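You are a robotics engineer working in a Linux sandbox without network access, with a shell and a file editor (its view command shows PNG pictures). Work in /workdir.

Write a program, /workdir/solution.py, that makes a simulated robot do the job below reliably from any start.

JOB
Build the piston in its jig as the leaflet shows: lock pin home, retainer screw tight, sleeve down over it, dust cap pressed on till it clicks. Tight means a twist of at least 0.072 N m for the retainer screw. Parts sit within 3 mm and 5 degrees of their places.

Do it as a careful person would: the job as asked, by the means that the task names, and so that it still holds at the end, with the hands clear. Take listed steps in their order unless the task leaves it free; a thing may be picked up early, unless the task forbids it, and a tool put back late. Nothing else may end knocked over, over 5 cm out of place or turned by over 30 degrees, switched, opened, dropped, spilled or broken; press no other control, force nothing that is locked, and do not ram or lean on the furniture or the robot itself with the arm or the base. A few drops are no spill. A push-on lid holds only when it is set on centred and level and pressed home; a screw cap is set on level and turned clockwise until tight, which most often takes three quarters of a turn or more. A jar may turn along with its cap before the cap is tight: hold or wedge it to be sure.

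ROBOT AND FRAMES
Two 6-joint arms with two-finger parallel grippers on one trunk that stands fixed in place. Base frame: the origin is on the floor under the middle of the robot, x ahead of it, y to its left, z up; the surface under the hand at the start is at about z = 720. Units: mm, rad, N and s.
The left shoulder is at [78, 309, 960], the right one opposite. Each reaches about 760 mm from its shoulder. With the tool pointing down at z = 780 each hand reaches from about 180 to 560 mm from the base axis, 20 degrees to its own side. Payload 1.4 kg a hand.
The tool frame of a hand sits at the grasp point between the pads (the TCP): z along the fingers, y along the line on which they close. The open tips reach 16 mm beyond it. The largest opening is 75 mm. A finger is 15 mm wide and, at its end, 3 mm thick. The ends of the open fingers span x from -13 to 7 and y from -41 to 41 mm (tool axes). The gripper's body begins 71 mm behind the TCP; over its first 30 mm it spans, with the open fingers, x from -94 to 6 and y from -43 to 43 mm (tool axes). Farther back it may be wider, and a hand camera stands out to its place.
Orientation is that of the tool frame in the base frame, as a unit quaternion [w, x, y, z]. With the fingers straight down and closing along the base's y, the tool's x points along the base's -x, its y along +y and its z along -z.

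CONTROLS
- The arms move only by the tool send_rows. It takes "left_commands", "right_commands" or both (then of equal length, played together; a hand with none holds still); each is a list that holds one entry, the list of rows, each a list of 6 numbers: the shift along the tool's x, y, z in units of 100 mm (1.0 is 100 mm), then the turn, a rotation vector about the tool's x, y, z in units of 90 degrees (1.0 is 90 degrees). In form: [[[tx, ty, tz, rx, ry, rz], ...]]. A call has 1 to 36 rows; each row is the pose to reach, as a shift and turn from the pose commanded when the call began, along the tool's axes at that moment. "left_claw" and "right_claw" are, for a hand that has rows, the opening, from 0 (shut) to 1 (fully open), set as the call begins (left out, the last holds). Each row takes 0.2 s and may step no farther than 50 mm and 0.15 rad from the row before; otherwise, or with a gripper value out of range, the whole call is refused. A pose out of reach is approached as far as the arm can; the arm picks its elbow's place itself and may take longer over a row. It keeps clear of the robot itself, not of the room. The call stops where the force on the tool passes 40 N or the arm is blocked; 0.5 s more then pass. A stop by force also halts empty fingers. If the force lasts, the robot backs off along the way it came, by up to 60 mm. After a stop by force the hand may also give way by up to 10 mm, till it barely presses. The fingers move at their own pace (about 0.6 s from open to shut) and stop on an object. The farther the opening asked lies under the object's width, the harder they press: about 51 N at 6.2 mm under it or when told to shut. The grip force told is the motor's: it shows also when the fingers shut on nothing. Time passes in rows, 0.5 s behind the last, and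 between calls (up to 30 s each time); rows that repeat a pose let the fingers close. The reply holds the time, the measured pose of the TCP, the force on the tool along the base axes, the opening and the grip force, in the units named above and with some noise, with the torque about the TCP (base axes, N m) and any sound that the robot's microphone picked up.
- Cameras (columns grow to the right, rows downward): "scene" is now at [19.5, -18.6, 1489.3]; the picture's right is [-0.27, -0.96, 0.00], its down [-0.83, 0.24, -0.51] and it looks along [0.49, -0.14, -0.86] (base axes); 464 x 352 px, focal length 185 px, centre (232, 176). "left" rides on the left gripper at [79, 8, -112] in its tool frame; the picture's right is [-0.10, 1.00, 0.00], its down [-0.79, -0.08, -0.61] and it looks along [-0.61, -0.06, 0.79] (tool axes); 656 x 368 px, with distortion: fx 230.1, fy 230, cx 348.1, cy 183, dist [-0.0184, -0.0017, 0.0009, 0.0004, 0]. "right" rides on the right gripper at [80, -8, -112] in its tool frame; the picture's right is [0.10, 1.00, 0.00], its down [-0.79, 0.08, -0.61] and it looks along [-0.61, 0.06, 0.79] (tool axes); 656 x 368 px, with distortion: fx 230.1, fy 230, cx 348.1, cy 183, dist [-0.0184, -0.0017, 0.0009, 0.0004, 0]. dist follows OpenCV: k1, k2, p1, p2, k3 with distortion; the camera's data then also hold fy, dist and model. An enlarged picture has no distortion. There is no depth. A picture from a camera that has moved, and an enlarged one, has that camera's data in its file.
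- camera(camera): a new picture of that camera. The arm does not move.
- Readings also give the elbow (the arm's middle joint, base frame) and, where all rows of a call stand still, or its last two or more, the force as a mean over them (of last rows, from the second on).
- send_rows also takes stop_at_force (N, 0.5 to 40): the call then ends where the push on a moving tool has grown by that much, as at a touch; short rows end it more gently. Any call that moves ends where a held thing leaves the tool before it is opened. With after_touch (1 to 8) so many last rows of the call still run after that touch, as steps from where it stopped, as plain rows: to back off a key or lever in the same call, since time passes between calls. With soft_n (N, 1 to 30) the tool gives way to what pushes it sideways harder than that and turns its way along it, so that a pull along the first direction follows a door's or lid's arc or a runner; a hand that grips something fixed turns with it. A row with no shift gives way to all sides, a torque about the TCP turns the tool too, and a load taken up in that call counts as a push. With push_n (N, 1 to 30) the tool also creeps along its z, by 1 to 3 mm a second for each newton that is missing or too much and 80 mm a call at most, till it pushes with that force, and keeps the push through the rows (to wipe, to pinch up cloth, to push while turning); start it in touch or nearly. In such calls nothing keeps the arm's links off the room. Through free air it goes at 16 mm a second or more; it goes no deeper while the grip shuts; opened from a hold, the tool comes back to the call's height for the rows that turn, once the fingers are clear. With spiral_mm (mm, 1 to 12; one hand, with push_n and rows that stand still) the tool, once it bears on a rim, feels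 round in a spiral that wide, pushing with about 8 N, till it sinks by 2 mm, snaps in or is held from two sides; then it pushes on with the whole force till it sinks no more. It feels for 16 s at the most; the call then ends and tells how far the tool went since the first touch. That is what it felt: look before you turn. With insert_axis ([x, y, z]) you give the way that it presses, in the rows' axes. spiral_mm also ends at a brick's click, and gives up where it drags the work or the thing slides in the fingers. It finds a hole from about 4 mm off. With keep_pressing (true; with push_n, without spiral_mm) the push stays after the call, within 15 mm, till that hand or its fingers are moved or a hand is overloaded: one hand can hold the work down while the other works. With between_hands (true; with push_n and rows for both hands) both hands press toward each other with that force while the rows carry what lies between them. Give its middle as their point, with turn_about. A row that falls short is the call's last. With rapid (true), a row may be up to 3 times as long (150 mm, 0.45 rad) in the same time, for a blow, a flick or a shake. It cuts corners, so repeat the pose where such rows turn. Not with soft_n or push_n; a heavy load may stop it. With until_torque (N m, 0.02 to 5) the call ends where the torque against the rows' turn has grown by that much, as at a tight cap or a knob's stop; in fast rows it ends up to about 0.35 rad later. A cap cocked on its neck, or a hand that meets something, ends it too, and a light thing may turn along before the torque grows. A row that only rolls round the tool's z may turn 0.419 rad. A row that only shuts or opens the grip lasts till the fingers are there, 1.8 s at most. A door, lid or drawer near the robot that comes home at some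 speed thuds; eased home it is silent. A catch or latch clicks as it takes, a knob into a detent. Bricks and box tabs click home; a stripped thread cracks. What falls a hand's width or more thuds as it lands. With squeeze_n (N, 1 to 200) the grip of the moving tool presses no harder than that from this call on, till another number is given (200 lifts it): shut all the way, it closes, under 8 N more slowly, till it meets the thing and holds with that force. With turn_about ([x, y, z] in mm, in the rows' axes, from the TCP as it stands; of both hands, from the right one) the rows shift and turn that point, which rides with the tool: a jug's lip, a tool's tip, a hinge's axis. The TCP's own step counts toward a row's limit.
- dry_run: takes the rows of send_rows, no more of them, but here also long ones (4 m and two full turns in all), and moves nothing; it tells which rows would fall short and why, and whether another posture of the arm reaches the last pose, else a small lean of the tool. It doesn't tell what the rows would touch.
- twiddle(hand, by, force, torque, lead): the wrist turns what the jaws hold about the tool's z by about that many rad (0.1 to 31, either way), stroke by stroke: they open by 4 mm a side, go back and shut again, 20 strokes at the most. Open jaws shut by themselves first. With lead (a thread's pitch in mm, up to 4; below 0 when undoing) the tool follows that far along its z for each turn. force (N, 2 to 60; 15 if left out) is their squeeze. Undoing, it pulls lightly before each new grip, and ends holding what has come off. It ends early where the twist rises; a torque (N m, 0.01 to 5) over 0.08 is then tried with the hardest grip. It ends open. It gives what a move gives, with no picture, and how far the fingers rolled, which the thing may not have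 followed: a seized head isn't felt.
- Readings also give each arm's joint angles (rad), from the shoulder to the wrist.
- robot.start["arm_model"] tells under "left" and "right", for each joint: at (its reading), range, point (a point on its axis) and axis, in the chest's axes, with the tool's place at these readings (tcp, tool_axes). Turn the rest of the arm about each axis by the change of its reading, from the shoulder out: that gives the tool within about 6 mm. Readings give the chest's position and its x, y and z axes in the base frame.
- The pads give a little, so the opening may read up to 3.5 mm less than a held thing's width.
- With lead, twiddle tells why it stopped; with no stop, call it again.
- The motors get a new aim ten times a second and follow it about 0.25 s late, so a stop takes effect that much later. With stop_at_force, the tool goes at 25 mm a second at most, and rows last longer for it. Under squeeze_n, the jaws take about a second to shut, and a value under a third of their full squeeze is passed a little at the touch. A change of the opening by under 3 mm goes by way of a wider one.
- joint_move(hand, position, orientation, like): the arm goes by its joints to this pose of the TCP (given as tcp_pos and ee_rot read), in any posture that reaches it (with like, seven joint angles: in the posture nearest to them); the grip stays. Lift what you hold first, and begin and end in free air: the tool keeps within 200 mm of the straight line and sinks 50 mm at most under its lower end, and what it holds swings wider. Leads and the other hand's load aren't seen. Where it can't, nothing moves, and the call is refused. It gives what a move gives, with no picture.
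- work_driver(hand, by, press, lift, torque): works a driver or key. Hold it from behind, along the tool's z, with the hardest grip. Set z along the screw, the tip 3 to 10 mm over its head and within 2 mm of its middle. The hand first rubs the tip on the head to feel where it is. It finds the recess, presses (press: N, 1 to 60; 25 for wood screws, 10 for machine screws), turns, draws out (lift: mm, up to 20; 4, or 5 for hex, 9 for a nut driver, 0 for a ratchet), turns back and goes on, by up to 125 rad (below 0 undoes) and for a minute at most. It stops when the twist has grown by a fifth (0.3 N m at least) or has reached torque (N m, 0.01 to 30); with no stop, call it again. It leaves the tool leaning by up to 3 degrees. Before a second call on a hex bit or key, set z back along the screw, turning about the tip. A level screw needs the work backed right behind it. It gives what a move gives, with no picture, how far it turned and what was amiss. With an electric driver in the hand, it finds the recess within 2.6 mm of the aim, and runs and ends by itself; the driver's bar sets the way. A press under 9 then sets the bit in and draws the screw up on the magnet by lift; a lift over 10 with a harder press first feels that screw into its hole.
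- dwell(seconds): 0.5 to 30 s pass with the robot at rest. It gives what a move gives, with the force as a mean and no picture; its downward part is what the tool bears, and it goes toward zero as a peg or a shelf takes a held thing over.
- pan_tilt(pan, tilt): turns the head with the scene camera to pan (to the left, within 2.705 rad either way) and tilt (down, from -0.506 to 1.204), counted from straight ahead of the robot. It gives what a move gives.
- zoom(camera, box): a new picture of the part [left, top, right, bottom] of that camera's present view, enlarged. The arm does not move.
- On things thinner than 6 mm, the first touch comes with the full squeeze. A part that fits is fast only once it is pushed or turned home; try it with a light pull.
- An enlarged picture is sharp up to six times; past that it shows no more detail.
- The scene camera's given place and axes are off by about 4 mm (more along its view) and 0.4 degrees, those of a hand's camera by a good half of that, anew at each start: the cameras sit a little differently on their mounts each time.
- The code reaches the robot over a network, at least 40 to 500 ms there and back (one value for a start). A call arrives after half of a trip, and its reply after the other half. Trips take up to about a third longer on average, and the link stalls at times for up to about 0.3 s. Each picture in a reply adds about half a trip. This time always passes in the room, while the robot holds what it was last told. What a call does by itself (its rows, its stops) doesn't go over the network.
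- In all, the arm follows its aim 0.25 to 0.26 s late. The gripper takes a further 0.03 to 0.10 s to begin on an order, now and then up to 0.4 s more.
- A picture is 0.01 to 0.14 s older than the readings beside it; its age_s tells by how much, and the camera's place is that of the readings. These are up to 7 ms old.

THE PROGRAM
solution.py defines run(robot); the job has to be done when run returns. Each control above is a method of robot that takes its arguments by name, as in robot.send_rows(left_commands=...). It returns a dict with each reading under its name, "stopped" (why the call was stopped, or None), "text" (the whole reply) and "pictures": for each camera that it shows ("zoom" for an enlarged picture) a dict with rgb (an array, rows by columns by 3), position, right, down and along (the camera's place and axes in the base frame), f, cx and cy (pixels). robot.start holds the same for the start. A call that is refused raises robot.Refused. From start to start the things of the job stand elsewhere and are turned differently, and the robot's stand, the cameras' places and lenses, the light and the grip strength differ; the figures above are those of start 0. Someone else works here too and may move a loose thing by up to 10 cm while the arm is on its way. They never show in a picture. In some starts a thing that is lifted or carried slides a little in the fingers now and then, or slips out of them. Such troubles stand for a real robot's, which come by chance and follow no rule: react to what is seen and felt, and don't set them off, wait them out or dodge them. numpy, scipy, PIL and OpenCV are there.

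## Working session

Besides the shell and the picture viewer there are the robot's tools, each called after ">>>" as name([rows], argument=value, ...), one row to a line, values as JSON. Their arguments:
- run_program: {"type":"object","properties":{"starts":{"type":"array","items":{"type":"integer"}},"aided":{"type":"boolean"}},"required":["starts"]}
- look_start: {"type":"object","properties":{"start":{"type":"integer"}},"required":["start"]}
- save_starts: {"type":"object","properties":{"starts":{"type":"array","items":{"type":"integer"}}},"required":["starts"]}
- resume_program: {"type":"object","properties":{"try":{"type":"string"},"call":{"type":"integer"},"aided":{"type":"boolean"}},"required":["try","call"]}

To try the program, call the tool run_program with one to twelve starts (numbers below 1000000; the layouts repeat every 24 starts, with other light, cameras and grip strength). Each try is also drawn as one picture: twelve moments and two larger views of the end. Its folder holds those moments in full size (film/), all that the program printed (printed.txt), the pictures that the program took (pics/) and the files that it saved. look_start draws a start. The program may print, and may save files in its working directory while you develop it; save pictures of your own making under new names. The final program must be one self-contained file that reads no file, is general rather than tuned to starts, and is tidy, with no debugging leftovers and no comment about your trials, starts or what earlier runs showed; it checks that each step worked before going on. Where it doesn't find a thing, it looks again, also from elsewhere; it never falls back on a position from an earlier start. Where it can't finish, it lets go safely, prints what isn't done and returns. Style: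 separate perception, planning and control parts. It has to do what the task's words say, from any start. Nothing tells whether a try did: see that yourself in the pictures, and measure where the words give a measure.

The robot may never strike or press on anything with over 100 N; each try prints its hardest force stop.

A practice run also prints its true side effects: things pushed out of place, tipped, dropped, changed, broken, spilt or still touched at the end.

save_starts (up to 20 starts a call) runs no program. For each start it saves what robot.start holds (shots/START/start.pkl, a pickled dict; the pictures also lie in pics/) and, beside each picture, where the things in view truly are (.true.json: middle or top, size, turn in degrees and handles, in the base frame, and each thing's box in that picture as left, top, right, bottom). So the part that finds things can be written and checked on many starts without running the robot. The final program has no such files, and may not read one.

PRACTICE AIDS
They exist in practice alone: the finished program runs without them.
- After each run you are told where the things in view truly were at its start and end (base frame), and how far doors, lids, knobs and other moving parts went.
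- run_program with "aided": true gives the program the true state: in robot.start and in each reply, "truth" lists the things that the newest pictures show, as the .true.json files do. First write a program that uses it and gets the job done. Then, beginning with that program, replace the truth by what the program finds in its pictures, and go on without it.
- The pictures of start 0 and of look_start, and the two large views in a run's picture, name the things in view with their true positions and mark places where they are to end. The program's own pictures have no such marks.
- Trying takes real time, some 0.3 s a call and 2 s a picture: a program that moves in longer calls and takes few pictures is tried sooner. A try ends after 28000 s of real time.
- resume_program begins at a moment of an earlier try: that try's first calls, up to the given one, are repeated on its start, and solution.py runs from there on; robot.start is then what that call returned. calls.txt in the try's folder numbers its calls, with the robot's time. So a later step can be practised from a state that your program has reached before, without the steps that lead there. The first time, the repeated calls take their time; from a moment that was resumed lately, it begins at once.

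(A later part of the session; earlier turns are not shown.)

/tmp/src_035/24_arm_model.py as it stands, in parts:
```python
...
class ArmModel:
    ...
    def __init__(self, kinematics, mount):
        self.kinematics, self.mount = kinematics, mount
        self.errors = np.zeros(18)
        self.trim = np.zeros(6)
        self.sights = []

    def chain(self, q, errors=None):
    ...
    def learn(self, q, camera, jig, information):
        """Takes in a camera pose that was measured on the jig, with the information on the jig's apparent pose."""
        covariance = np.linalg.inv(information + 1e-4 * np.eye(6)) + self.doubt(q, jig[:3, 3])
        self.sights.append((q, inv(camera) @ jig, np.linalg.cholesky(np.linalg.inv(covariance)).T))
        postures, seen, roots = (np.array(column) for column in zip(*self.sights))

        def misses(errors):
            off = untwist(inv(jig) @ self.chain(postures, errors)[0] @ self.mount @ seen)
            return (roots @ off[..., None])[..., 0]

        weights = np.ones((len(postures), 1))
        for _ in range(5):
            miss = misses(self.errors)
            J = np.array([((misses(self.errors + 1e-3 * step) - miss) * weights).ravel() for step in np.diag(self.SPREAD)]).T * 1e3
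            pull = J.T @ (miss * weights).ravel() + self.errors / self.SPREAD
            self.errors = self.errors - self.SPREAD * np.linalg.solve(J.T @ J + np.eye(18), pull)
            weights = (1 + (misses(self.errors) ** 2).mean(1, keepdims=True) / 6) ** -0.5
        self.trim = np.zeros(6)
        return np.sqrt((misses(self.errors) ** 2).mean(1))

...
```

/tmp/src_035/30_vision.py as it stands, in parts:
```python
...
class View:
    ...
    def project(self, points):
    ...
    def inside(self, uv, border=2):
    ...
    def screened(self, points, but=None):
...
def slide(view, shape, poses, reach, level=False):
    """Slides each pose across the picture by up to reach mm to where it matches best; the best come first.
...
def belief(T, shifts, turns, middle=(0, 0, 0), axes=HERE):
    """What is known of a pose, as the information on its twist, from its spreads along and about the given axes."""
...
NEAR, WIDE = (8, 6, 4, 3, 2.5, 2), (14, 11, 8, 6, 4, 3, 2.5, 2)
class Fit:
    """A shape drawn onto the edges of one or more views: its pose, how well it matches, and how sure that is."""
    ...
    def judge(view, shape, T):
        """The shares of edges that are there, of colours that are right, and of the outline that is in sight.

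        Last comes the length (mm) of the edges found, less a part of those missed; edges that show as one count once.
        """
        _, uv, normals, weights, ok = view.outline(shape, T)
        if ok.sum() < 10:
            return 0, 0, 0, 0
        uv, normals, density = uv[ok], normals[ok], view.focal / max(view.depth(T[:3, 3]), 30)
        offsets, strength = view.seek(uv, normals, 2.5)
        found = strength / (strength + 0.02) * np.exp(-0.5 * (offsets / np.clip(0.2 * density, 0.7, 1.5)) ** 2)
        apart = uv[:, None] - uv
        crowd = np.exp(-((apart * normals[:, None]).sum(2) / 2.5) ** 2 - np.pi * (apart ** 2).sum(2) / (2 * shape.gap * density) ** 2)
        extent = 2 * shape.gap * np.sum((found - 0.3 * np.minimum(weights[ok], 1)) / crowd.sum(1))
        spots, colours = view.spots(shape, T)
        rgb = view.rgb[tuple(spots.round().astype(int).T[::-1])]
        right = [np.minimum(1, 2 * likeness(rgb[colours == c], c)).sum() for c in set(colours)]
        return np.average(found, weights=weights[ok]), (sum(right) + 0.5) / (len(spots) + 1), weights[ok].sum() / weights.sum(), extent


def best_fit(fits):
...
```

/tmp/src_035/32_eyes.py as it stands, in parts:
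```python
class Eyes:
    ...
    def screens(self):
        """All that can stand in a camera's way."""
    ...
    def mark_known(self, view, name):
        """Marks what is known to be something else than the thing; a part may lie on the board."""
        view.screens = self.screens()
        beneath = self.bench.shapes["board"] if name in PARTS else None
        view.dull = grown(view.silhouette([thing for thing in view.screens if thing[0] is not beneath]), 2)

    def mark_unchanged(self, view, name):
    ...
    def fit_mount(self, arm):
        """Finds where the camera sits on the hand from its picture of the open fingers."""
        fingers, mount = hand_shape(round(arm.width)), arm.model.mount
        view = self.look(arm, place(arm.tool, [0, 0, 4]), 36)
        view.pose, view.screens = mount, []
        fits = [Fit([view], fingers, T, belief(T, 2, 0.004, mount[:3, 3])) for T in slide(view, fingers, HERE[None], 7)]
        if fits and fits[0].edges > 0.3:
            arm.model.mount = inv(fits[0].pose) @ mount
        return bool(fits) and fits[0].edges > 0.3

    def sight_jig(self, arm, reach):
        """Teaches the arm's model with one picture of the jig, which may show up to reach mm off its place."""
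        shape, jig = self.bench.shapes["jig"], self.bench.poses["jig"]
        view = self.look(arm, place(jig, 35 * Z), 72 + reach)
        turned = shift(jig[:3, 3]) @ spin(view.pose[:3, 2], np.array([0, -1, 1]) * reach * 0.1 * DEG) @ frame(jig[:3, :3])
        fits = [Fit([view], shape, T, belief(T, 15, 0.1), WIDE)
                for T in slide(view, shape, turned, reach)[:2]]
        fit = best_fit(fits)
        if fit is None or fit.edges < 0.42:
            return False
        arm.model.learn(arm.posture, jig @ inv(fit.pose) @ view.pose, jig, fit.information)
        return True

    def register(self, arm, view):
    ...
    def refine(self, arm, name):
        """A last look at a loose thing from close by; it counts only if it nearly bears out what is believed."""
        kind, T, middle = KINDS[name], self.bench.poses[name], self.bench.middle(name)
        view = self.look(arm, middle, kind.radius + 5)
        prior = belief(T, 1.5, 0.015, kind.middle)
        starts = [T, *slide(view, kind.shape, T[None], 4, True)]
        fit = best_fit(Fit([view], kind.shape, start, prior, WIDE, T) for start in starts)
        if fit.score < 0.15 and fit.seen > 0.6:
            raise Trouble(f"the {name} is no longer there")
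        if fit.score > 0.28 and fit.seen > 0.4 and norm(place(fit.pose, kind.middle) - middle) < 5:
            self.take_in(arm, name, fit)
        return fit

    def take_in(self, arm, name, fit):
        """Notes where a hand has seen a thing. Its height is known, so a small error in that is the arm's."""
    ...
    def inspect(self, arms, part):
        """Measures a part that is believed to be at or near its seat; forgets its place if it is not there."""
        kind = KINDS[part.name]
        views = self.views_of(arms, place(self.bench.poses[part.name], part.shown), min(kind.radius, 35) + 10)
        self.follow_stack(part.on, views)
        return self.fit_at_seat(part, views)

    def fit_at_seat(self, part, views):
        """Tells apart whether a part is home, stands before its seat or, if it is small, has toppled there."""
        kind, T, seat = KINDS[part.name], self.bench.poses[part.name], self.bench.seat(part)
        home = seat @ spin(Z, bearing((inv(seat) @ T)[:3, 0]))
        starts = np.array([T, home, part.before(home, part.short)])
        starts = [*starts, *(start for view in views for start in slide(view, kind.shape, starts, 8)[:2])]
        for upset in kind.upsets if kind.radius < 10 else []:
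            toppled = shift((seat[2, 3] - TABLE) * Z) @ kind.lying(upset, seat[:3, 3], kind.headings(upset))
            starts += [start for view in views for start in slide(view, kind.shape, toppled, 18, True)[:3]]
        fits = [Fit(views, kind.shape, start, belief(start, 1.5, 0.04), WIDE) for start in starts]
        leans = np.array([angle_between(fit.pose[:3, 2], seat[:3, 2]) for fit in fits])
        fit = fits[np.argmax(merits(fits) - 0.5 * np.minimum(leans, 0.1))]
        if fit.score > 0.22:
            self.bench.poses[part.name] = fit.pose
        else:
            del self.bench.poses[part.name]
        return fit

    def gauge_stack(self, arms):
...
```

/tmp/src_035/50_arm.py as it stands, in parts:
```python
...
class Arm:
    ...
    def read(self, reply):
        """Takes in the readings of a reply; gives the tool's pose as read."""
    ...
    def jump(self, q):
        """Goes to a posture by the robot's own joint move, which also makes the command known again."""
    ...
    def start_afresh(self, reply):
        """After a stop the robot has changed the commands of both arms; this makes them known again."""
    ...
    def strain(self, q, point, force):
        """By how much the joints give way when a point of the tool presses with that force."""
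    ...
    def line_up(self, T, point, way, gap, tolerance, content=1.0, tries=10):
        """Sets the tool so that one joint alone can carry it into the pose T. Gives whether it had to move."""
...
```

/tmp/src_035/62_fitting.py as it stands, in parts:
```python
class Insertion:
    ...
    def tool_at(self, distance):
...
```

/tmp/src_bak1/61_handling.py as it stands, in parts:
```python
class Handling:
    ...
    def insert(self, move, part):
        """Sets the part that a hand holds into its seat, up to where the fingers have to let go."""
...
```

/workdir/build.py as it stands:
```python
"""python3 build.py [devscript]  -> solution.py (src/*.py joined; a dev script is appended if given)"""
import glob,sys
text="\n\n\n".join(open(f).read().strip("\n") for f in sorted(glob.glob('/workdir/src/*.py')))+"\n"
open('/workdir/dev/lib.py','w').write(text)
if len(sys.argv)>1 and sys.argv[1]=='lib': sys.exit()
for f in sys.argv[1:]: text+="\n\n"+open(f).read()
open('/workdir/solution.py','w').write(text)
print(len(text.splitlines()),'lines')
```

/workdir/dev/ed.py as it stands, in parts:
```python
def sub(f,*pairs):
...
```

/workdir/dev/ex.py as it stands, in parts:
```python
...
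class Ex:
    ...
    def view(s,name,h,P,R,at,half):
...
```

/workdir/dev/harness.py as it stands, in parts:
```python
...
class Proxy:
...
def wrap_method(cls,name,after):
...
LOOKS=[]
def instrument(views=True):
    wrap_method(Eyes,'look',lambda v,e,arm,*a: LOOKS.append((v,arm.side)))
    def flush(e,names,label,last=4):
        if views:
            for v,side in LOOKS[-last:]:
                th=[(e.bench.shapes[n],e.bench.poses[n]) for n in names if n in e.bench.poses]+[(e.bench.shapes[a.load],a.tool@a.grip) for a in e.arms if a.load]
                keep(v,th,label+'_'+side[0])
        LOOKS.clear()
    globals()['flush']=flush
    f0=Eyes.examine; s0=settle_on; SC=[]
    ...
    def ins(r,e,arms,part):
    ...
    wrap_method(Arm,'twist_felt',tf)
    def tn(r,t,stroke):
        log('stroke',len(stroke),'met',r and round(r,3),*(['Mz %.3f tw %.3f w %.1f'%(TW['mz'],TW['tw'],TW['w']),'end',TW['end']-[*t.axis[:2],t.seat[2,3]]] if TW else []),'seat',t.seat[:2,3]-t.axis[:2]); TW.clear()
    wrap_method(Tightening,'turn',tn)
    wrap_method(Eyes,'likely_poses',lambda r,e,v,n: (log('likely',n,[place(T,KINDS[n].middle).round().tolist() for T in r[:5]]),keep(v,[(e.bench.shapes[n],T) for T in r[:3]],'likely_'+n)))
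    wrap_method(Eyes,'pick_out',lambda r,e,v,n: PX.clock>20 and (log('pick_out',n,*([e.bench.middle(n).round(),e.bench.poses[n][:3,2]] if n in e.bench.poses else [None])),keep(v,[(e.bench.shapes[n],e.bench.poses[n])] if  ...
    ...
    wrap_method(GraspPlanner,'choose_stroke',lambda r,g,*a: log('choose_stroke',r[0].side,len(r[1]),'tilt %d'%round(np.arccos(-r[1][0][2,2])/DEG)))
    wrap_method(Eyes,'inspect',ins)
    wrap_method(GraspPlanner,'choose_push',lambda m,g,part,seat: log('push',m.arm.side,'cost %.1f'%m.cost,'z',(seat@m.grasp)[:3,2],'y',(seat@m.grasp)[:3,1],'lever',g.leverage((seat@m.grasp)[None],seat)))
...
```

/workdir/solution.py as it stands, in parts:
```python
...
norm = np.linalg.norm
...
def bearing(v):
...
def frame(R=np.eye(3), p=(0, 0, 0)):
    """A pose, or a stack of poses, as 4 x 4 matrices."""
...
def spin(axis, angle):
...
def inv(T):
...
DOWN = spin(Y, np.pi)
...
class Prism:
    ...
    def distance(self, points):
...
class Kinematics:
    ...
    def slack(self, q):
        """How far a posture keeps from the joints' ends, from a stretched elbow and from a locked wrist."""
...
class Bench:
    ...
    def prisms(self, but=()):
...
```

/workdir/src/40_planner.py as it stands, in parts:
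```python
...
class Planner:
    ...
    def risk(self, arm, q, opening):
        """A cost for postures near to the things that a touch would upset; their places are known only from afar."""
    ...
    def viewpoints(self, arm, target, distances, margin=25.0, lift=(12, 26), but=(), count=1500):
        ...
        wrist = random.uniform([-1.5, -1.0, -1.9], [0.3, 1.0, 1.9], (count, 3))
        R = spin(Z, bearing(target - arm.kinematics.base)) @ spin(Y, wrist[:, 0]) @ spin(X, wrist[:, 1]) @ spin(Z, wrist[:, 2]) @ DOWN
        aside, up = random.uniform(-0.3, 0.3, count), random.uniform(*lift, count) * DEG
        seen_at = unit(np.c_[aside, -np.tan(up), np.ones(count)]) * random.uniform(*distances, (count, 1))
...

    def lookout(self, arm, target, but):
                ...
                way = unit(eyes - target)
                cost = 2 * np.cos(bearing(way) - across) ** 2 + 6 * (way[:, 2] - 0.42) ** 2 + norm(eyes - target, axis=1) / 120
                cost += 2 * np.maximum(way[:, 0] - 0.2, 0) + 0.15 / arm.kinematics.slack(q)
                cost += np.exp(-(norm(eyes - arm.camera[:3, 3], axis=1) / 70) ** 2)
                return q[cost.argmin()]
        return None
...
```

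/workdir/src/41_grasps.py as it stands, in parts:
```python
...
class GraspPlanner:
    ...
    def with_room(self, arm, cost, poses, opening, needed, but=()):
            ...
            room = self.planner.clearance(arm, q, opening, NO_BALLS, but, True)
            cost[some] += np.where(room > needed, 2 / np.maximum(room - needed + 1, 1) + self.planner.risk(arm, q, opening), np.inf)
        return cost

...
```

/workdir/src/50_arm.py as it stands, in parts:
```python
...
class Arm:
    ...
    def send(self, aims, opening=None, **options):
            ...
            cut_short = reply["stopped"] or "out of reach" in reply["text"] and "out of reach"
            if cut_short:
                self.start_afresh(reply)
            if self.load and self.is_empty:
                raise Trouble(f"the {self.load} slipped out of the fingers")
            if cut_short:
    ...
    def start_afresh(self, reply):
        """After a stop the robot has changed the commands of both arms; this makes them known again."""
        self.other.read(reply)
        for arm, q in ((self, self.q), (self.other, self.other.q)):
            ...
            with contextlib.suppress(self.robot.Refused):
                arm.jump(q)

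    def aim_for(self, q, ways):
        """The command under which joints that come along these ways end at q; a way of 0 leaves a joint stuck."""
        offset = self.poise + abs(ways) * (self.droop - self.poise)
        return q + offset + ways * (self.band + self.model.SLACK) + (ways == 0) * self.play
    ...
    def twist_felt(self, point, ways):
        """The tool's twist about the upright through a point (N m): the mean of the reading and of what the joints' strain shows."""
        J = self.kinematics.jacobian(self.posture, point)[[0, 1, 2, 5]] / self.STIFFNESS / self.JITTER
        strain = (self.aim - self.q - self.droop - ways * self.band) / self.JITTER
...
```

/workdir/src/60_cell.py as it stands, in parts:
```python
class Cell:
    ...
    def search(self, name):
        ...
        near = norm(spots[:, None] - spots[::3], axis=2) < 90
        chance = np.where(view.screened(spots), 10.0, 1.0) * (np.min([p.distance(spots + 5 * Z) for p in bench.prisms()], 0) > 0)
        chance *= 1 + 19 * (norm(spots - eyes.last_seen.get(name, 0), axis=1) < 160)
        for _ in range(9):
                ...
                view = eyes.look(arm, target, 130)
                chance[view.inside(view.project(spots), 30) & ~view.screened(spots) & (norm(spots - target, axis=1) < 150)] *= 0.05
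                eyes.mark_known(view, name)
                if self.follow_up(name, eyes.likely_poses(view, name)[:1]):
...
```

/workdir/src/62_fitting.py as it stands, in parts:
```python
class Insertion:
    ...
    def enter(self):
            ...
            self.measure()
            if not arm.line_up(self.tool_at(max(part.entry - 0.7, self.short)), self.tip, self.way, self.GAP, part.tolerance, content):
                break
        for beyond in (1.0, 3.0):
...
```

```bash
cd /workdir; python3 - <<'E'
import sys; sys.path.insert(0,'dev')
from ed import *
sub('50_arm.py',
("""            if cut_short:
                self.start_afresh(reply)
            if self.load and self.is_empty:
""","""            if cut_short:
                self.start_afresh(reply)
            if self.load and self.is_empty:
"""),
('''        """After a stop the robot has changed the commands of both arms; this makes them known again."""
''','''        """Makes the commands of both arms known again after a stop, and lets fingers that have lost their load shut."""
'''),
("""                arm.jump(q)

    def aim_for""","""                arm.jump(q)
        if self.load:
            self.read(self.robot.dwell(seconds=2))

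    def aim_for"""),
('''        """The tool's twist about the upright through a point (N m): the mean of the reading and of what the joints' strain shows."""
''','''        """The tool's twist (N m) about the upright through a point: the mean of its reading and of the joints' strain."""
'''))
sub('24_arm_model.py',
("""        self.trim = np.zeros(6)
        return np.sqrt((misses(self.errors) ** 2).mean(1))
""","""        self.trim = np.zeros(6)
"""),
("""            J = np.array([((misses(self.errors + 1e-3 * step) - miss) * weights).ravel() for step in np.diag(self.SPREAD)]).T * 1e3
""","""            changes = [(misses(self.errors + 1e-3 * step) - miss) * weights for step in np.diag(self.SPREAD)]
            J = np.reshape(changes, (18, -1)).T * 1e3
"""))
sub('32_eyes.py',
("""        return bool(fits) and fits[0].edges > 0.3
""",""),
("""        fits = [Fit([view], shape, T, belief(T, 15, 0.1), WIDE)
                for T in slide(view, shape, turned, reach)[:2]]
        fit = best_fit(fits)
        if fit is None or fit.edges < 0.42:
            return False
        arm.model.learn(arm.posture, jig @ inv(fit.pose) @ view.pose, jig, fit.information)
        return True
""","""        fit = best_fit(Fit([view], shape, T, belief(T, 15, 0.1), WIDE) for T in slide(view, shape, turned, reach)[:2])
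        if fit and fit.edges >= 0.42:
            arm.model.learn(arm.posture, jig @ inv(fit.pose) @ view.pose, jig, fit.information)
"""),
("""        view.screens = self.screens()
        return fit

    def examine""","""        view.screens = self.screens()

    def examine"""),
("""            self.take_in(arm, name, fit)
        return fit
""","""            self.take_in(arm, name, fit)
"""),
("""                    view.screens = self.screens()
            return fit
""","""                    view.screens = self.screens()
"""),
("        return self.fit_at_seat(part, views)\n","        self.fit_at_seat(part, views)\n"),
("""            del self.bench.poses[part.name]
        return fit
""","""            del self.bench.poses[part.name]
"""))
sub('30_vision.py',
("""        crowd = np.exp(-((apart * normals[:, None]).sum(2) / 2.5) ** 2 - np.pi * (apart ** 2).sum(2) / (2 * shape.gap * density) ** 2)
""","""        across = (apart * normals[:, None]).sum(2)
        crowd = np.exp(-(across / 2.5) ** 2 - np.pi * (apart ** 2).sum(2) / (2 * shape.gap * density) ** 2)
"""),
("""        return np.average(found, weights=weights[ok]), (sum(right) + 0.5) / (len(spots) + 1), weights[ok].sum() / weights.sum(), extent
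""","""        seen = weights[ok].sum() / weights.sum()
        return np.average(found, weights=weights[ok]), (sum(right) + 0.5) / (len(spots) + 1), seen, extent
"""))
sub('40_planner.py',
("""                cost = 2 * np.cos(bearing(way) - across) ** 2 + 6 * (way[:, 2] - 0.42) ** 2 + norm(eyes - target, axis=1) / 120
                cost += 2 * np.maximum(way[:, 0] - 0.2, 0) + 0.15 / arm.kinematics.slack(q)
""","""                cost = 2 * np.cos(bearing(way) - across) ** 2 + 6 * (way[:, 2] - 0.42) ** 2
                cost += norm(eyes - target, axis=1) / 120 + 2 * np.maximum(way[:, 0] - 0.2, 0) + 0.15 / arm.kinematics.slack(q)
"""),
("""        R = spin(Z, bearing(target - arm.kinematics.base)) @ spin(Y, wrist[:, 0]) @ spin(X, wrist[:, 1]) @ spin(Z, wrist[:, 2]) @ DOWN
""","""        toward = spin(Z, bearing(target - arm.kinematics.base))
        R = toward @ spin(Y, wrist[:, 0]) @ spin(X, wrist[:, 1]) @ spin(Z, wrist[:, 2]) @ DOWN
"""))
sub('41_grasps.py',
("""            cost[some] += np.where(room > needed, 2 / np.maximum(room - needed + 1, 1) + self.planner.risk(arm, q, opening), np.inf)
""","""            tightness = 2 / np.maximum(room - needed + 1, 1) + self.planner.risk(arm, q, opening)
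            cost[some] += np.where(room > needed, tightness, np.inf)
"""))
sub('60_cell.py',
("""        chance = np.where(view.screened(spots), 10.0, 1.0) * (np.min([p.distance(spots + 5 * Z) for p in bench.prisms()], 0) > 0)
""","""        free = np.min([prism.distance(spots + 5 * Z) for prism in bench.prisms()], 0) > 0
        chance = np.where(view.screened(spots), 10.0, 1.0) * free
"""),
("""                chance[view.inside(view.project(spots), 30) & ~view.screened(spots) & (norm(spots - target, axis=1) < 150)] *= 0.05
""","""                in_sight = view.inside(view.project(spots), 30) & ~view.screened(spots)
                chance[in_sight & (norm(spots - target, axis=1) < 150)] *= 0.05
"""))
sub('62_fitting.py',
("""            if not arm.line_up(self.tool_at(max(part.entry - 0.7, self.short)), self.tip, self.way, self.GAP, part.tolerance, content):
""","""            touching = self.tool_at(max(part.entry - 0.7, self.short))
            if not arm.line_up(touching, self.tip, self.way, self.GAP, part.tolerance, content):
"""))
s=open('dev/harness.py').read()
s=s.replace("""def instrument(views=True):
""","""def with_local(cls,name,var):
    import sys
    f=getattr(cls,name); code=f.__code__
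    def g(*a,**k):
        got=[]
        def local(frame,event,arg):
            if event=='return': got.append(frame.f_locals.get(var))
            return local
        old=sys.gettrace(); sys.settrace(lambda fr,ev,arg: local if fr.f_code is code else None)
        try: f(*a,**k)
        finally: sys.settrace(old)
        return got[-1]
    setattr(cls,name,g)
def instrument(views=True):
    for n in ('register','refine','follow_stack','fit_at_seat'): with_local(Eyes,n,'fit')
""")
s=s.replace("wrap_method(Eyes,'inspect',ins)","wrap_method(Eyes,'fit_at_seat',lambda r,e,part,views: ins(r,e,None,part))")
open('dev/harness.py','w').write(s)
E
python3 build.py; python3 dev/unused.py | head -5; awk 'length>125' solution.py | wc -l; awk 'length>120' solution.py | wc -l; cat dev/p.sh; cat dev/e4.py
```

```text
2878 lines
result unused learn 864
long lines []
comments:
31 # Geometry
142 # Models
8
39
#!/bin/bash
# p.sh run [from [to]] : filtered log
d=$(ls -d /workdir/runs/$1* | head -1); f=$d/log.txt; [ -f $f ] || f=$d/printed.txt
grep -v -E "  reg |  load |  seated|mean force|joints allow a turn about the tool's z of:|stops so far:" $f | sed -E "s/ \[['\"].*$//" | awk -v a=${2:-0} -v b=${3:-99999} '{ if (match($0,/^\[[0-9]+ /)) n=substr($0,2,RLENGTH-2)+0; if (n>=a && n<=b) print }' | grep -v -E "${X:-NOTHING}" | cut -c1-${W:-170}
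START=int(os.getcwd().split('start')[-1]) if 'start' in os.getcwd() else -1
# part: (angle from upright or None, where)
DROPS={1:{'seal':(140,'way'),'screw':(None,'way'),'cap':(150,'way')},
       10:{'rod':(None,'board'),'retainer':(140,'way'),'sleeve':(70,'way')},
       4:{'pin':(None,'board'),'retainer':(10,'board'),'sleeve':(165,'way')},
       2:{'seal':(10,'board'),'screw':(None,'plate'),'cap':(10,'plate')}}
def test_drop(job,move,angle,where):
    cell=job.cell; arm=move.arm; b=job.bench; part=move.part; kind=KINDS[part.name]; rng=np.random.default_rng(START+len(part.name))
    a=place(job.handling.origin,kind.middle); j=b.poses['jig'][:3,3]; best=None
    for k in range(60):
        if where=='way': spot=a+(j-a)*rng.uniform(.15,.55)+rng.normal(0,15+k,3)
        elif where=='board': spot=place(b.poses['board'],[rng.uniform(-90,90),rng.choice([-1,1])*(45+0.2*min(kind.radius,40)),0])
        else: spot=place(b.poses['jig'],[rng.uniform(-55,20),np.sign(a[1]-j[1])*(65+(0.2*kind.radius if kind.radius>15 else -12)),0])
        spot[2]=TABLE+kind.radius+45+k*1.5
        n=1500; R=Rotation.random(n,random_state=k).as_matrix() if angle is not None else rotation(np.outer(rng.uniform(-3,3,n),Z)+rng.normal(0,.2,(n,3)))@(arm.tool@arm.grip)[:3,:3]
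        P=frame(R,spot)@shift(-kind.middle); q=arm.model.solve(P@inv(arm.grip),1)
        err=abs(np.arccos(P[:,2,2])/DEG-angle) if angle is not None else np.zeros(n)
        ok=(arm.kinematics.slack(q)>.15)&(err<12+k/2)
        if ok.any():
            q=q[ok]; good=cell.planner.clearance(arm,q)>18
            if good.any(): q=q[good]; best=q[norm((q-arm.posture)*LEVERS,axis=1).argmin()]; break
    if best is None: log('no drop pose'); return
    cell.go(arm,best,150); T=arm.tool@arm.grip
    log('TEST DROP',part.name,place(T,kind.middle),'axis',T[:3,2])
    job.eyes.last_seen[part.name]=np.r_[place(T,kind.middle)[:2],TABLE]; arm.load=None; arm.set_jaws(OPEN)
    raise Trouble('test drop')
def dev_run(robot,ck=None,only=None,drops={}):
    LOGF[0]=open('log.txt','w'); px=proxy(robot); job=Job(px); drops=dict(drops)
    if ck:
        c=restore(ck); job.cell=c; job.bench=c.bench; job.eyes=c.eyes; job.handling=Handling(c)
    instrument(); t0=time.time()
    f0=Handling.fetch
    def fetch(h,part):
        m=f0(h,part)
        if part.name in drops: test_drop(job,m,*drops.pop(part.name))
        return m
    Handling.fetch=fetch
    wrap_method(Eyes,'examine',lambda r,e,arm,name,**k: k and log('   truth',[(t['name'],t.get('middle'),t.get('turn')) for t in PX.truth.values() if name in t['name']]))
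    try:
        if not ck: job.cell.wake(); save('woken',job.cell)
        failed=False
        for part in PARTS.values():
            if part.name in job.bench.mounted or only and part.name not in only: continue
            if failed:
                if part.name not in drops: continue
                for k in range(4):
                    try:
                        if k: job.recover(part)
                        m=job.handling.fetch(part); log('FETCHED',part.name); job.handling.lay_down(m,job.handling.origin); break
                    except job.troubles as t: print(part.name,t)
                continue
            try: job.mount(part)
            except job.troubles as t:
                print('FAILED',part.name,t); failed=True; job.withdraw(); continue
            save(part.name,job.cell); print('== real %.0f'%(time.time()-t0))
        job.withdraw()
    except TimeUp: print('TIME UP')
    except Exception: traceback.print_exc(file=__import__('sys').stdout)
    print('MOUNTED',job.bench.mounted,'t %.0f'%PX.clock)
def run(robot):
    dev_run(robot,drops=DROPS.get(START,{}))
```

```bash
cd /workdir; python3 build.py dev/harness.py dev/e3.py; rm -rf /tmp/src_036; cp -r src /tmp/src_036; python3 -c "import ast;ast.parse(open('solution.py').read())"; df -h /workdir | tail -1; du -sh runs
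```

```text
3055 lines
/dev/vda        252G   19G   63G  23% /
17G	runs
```

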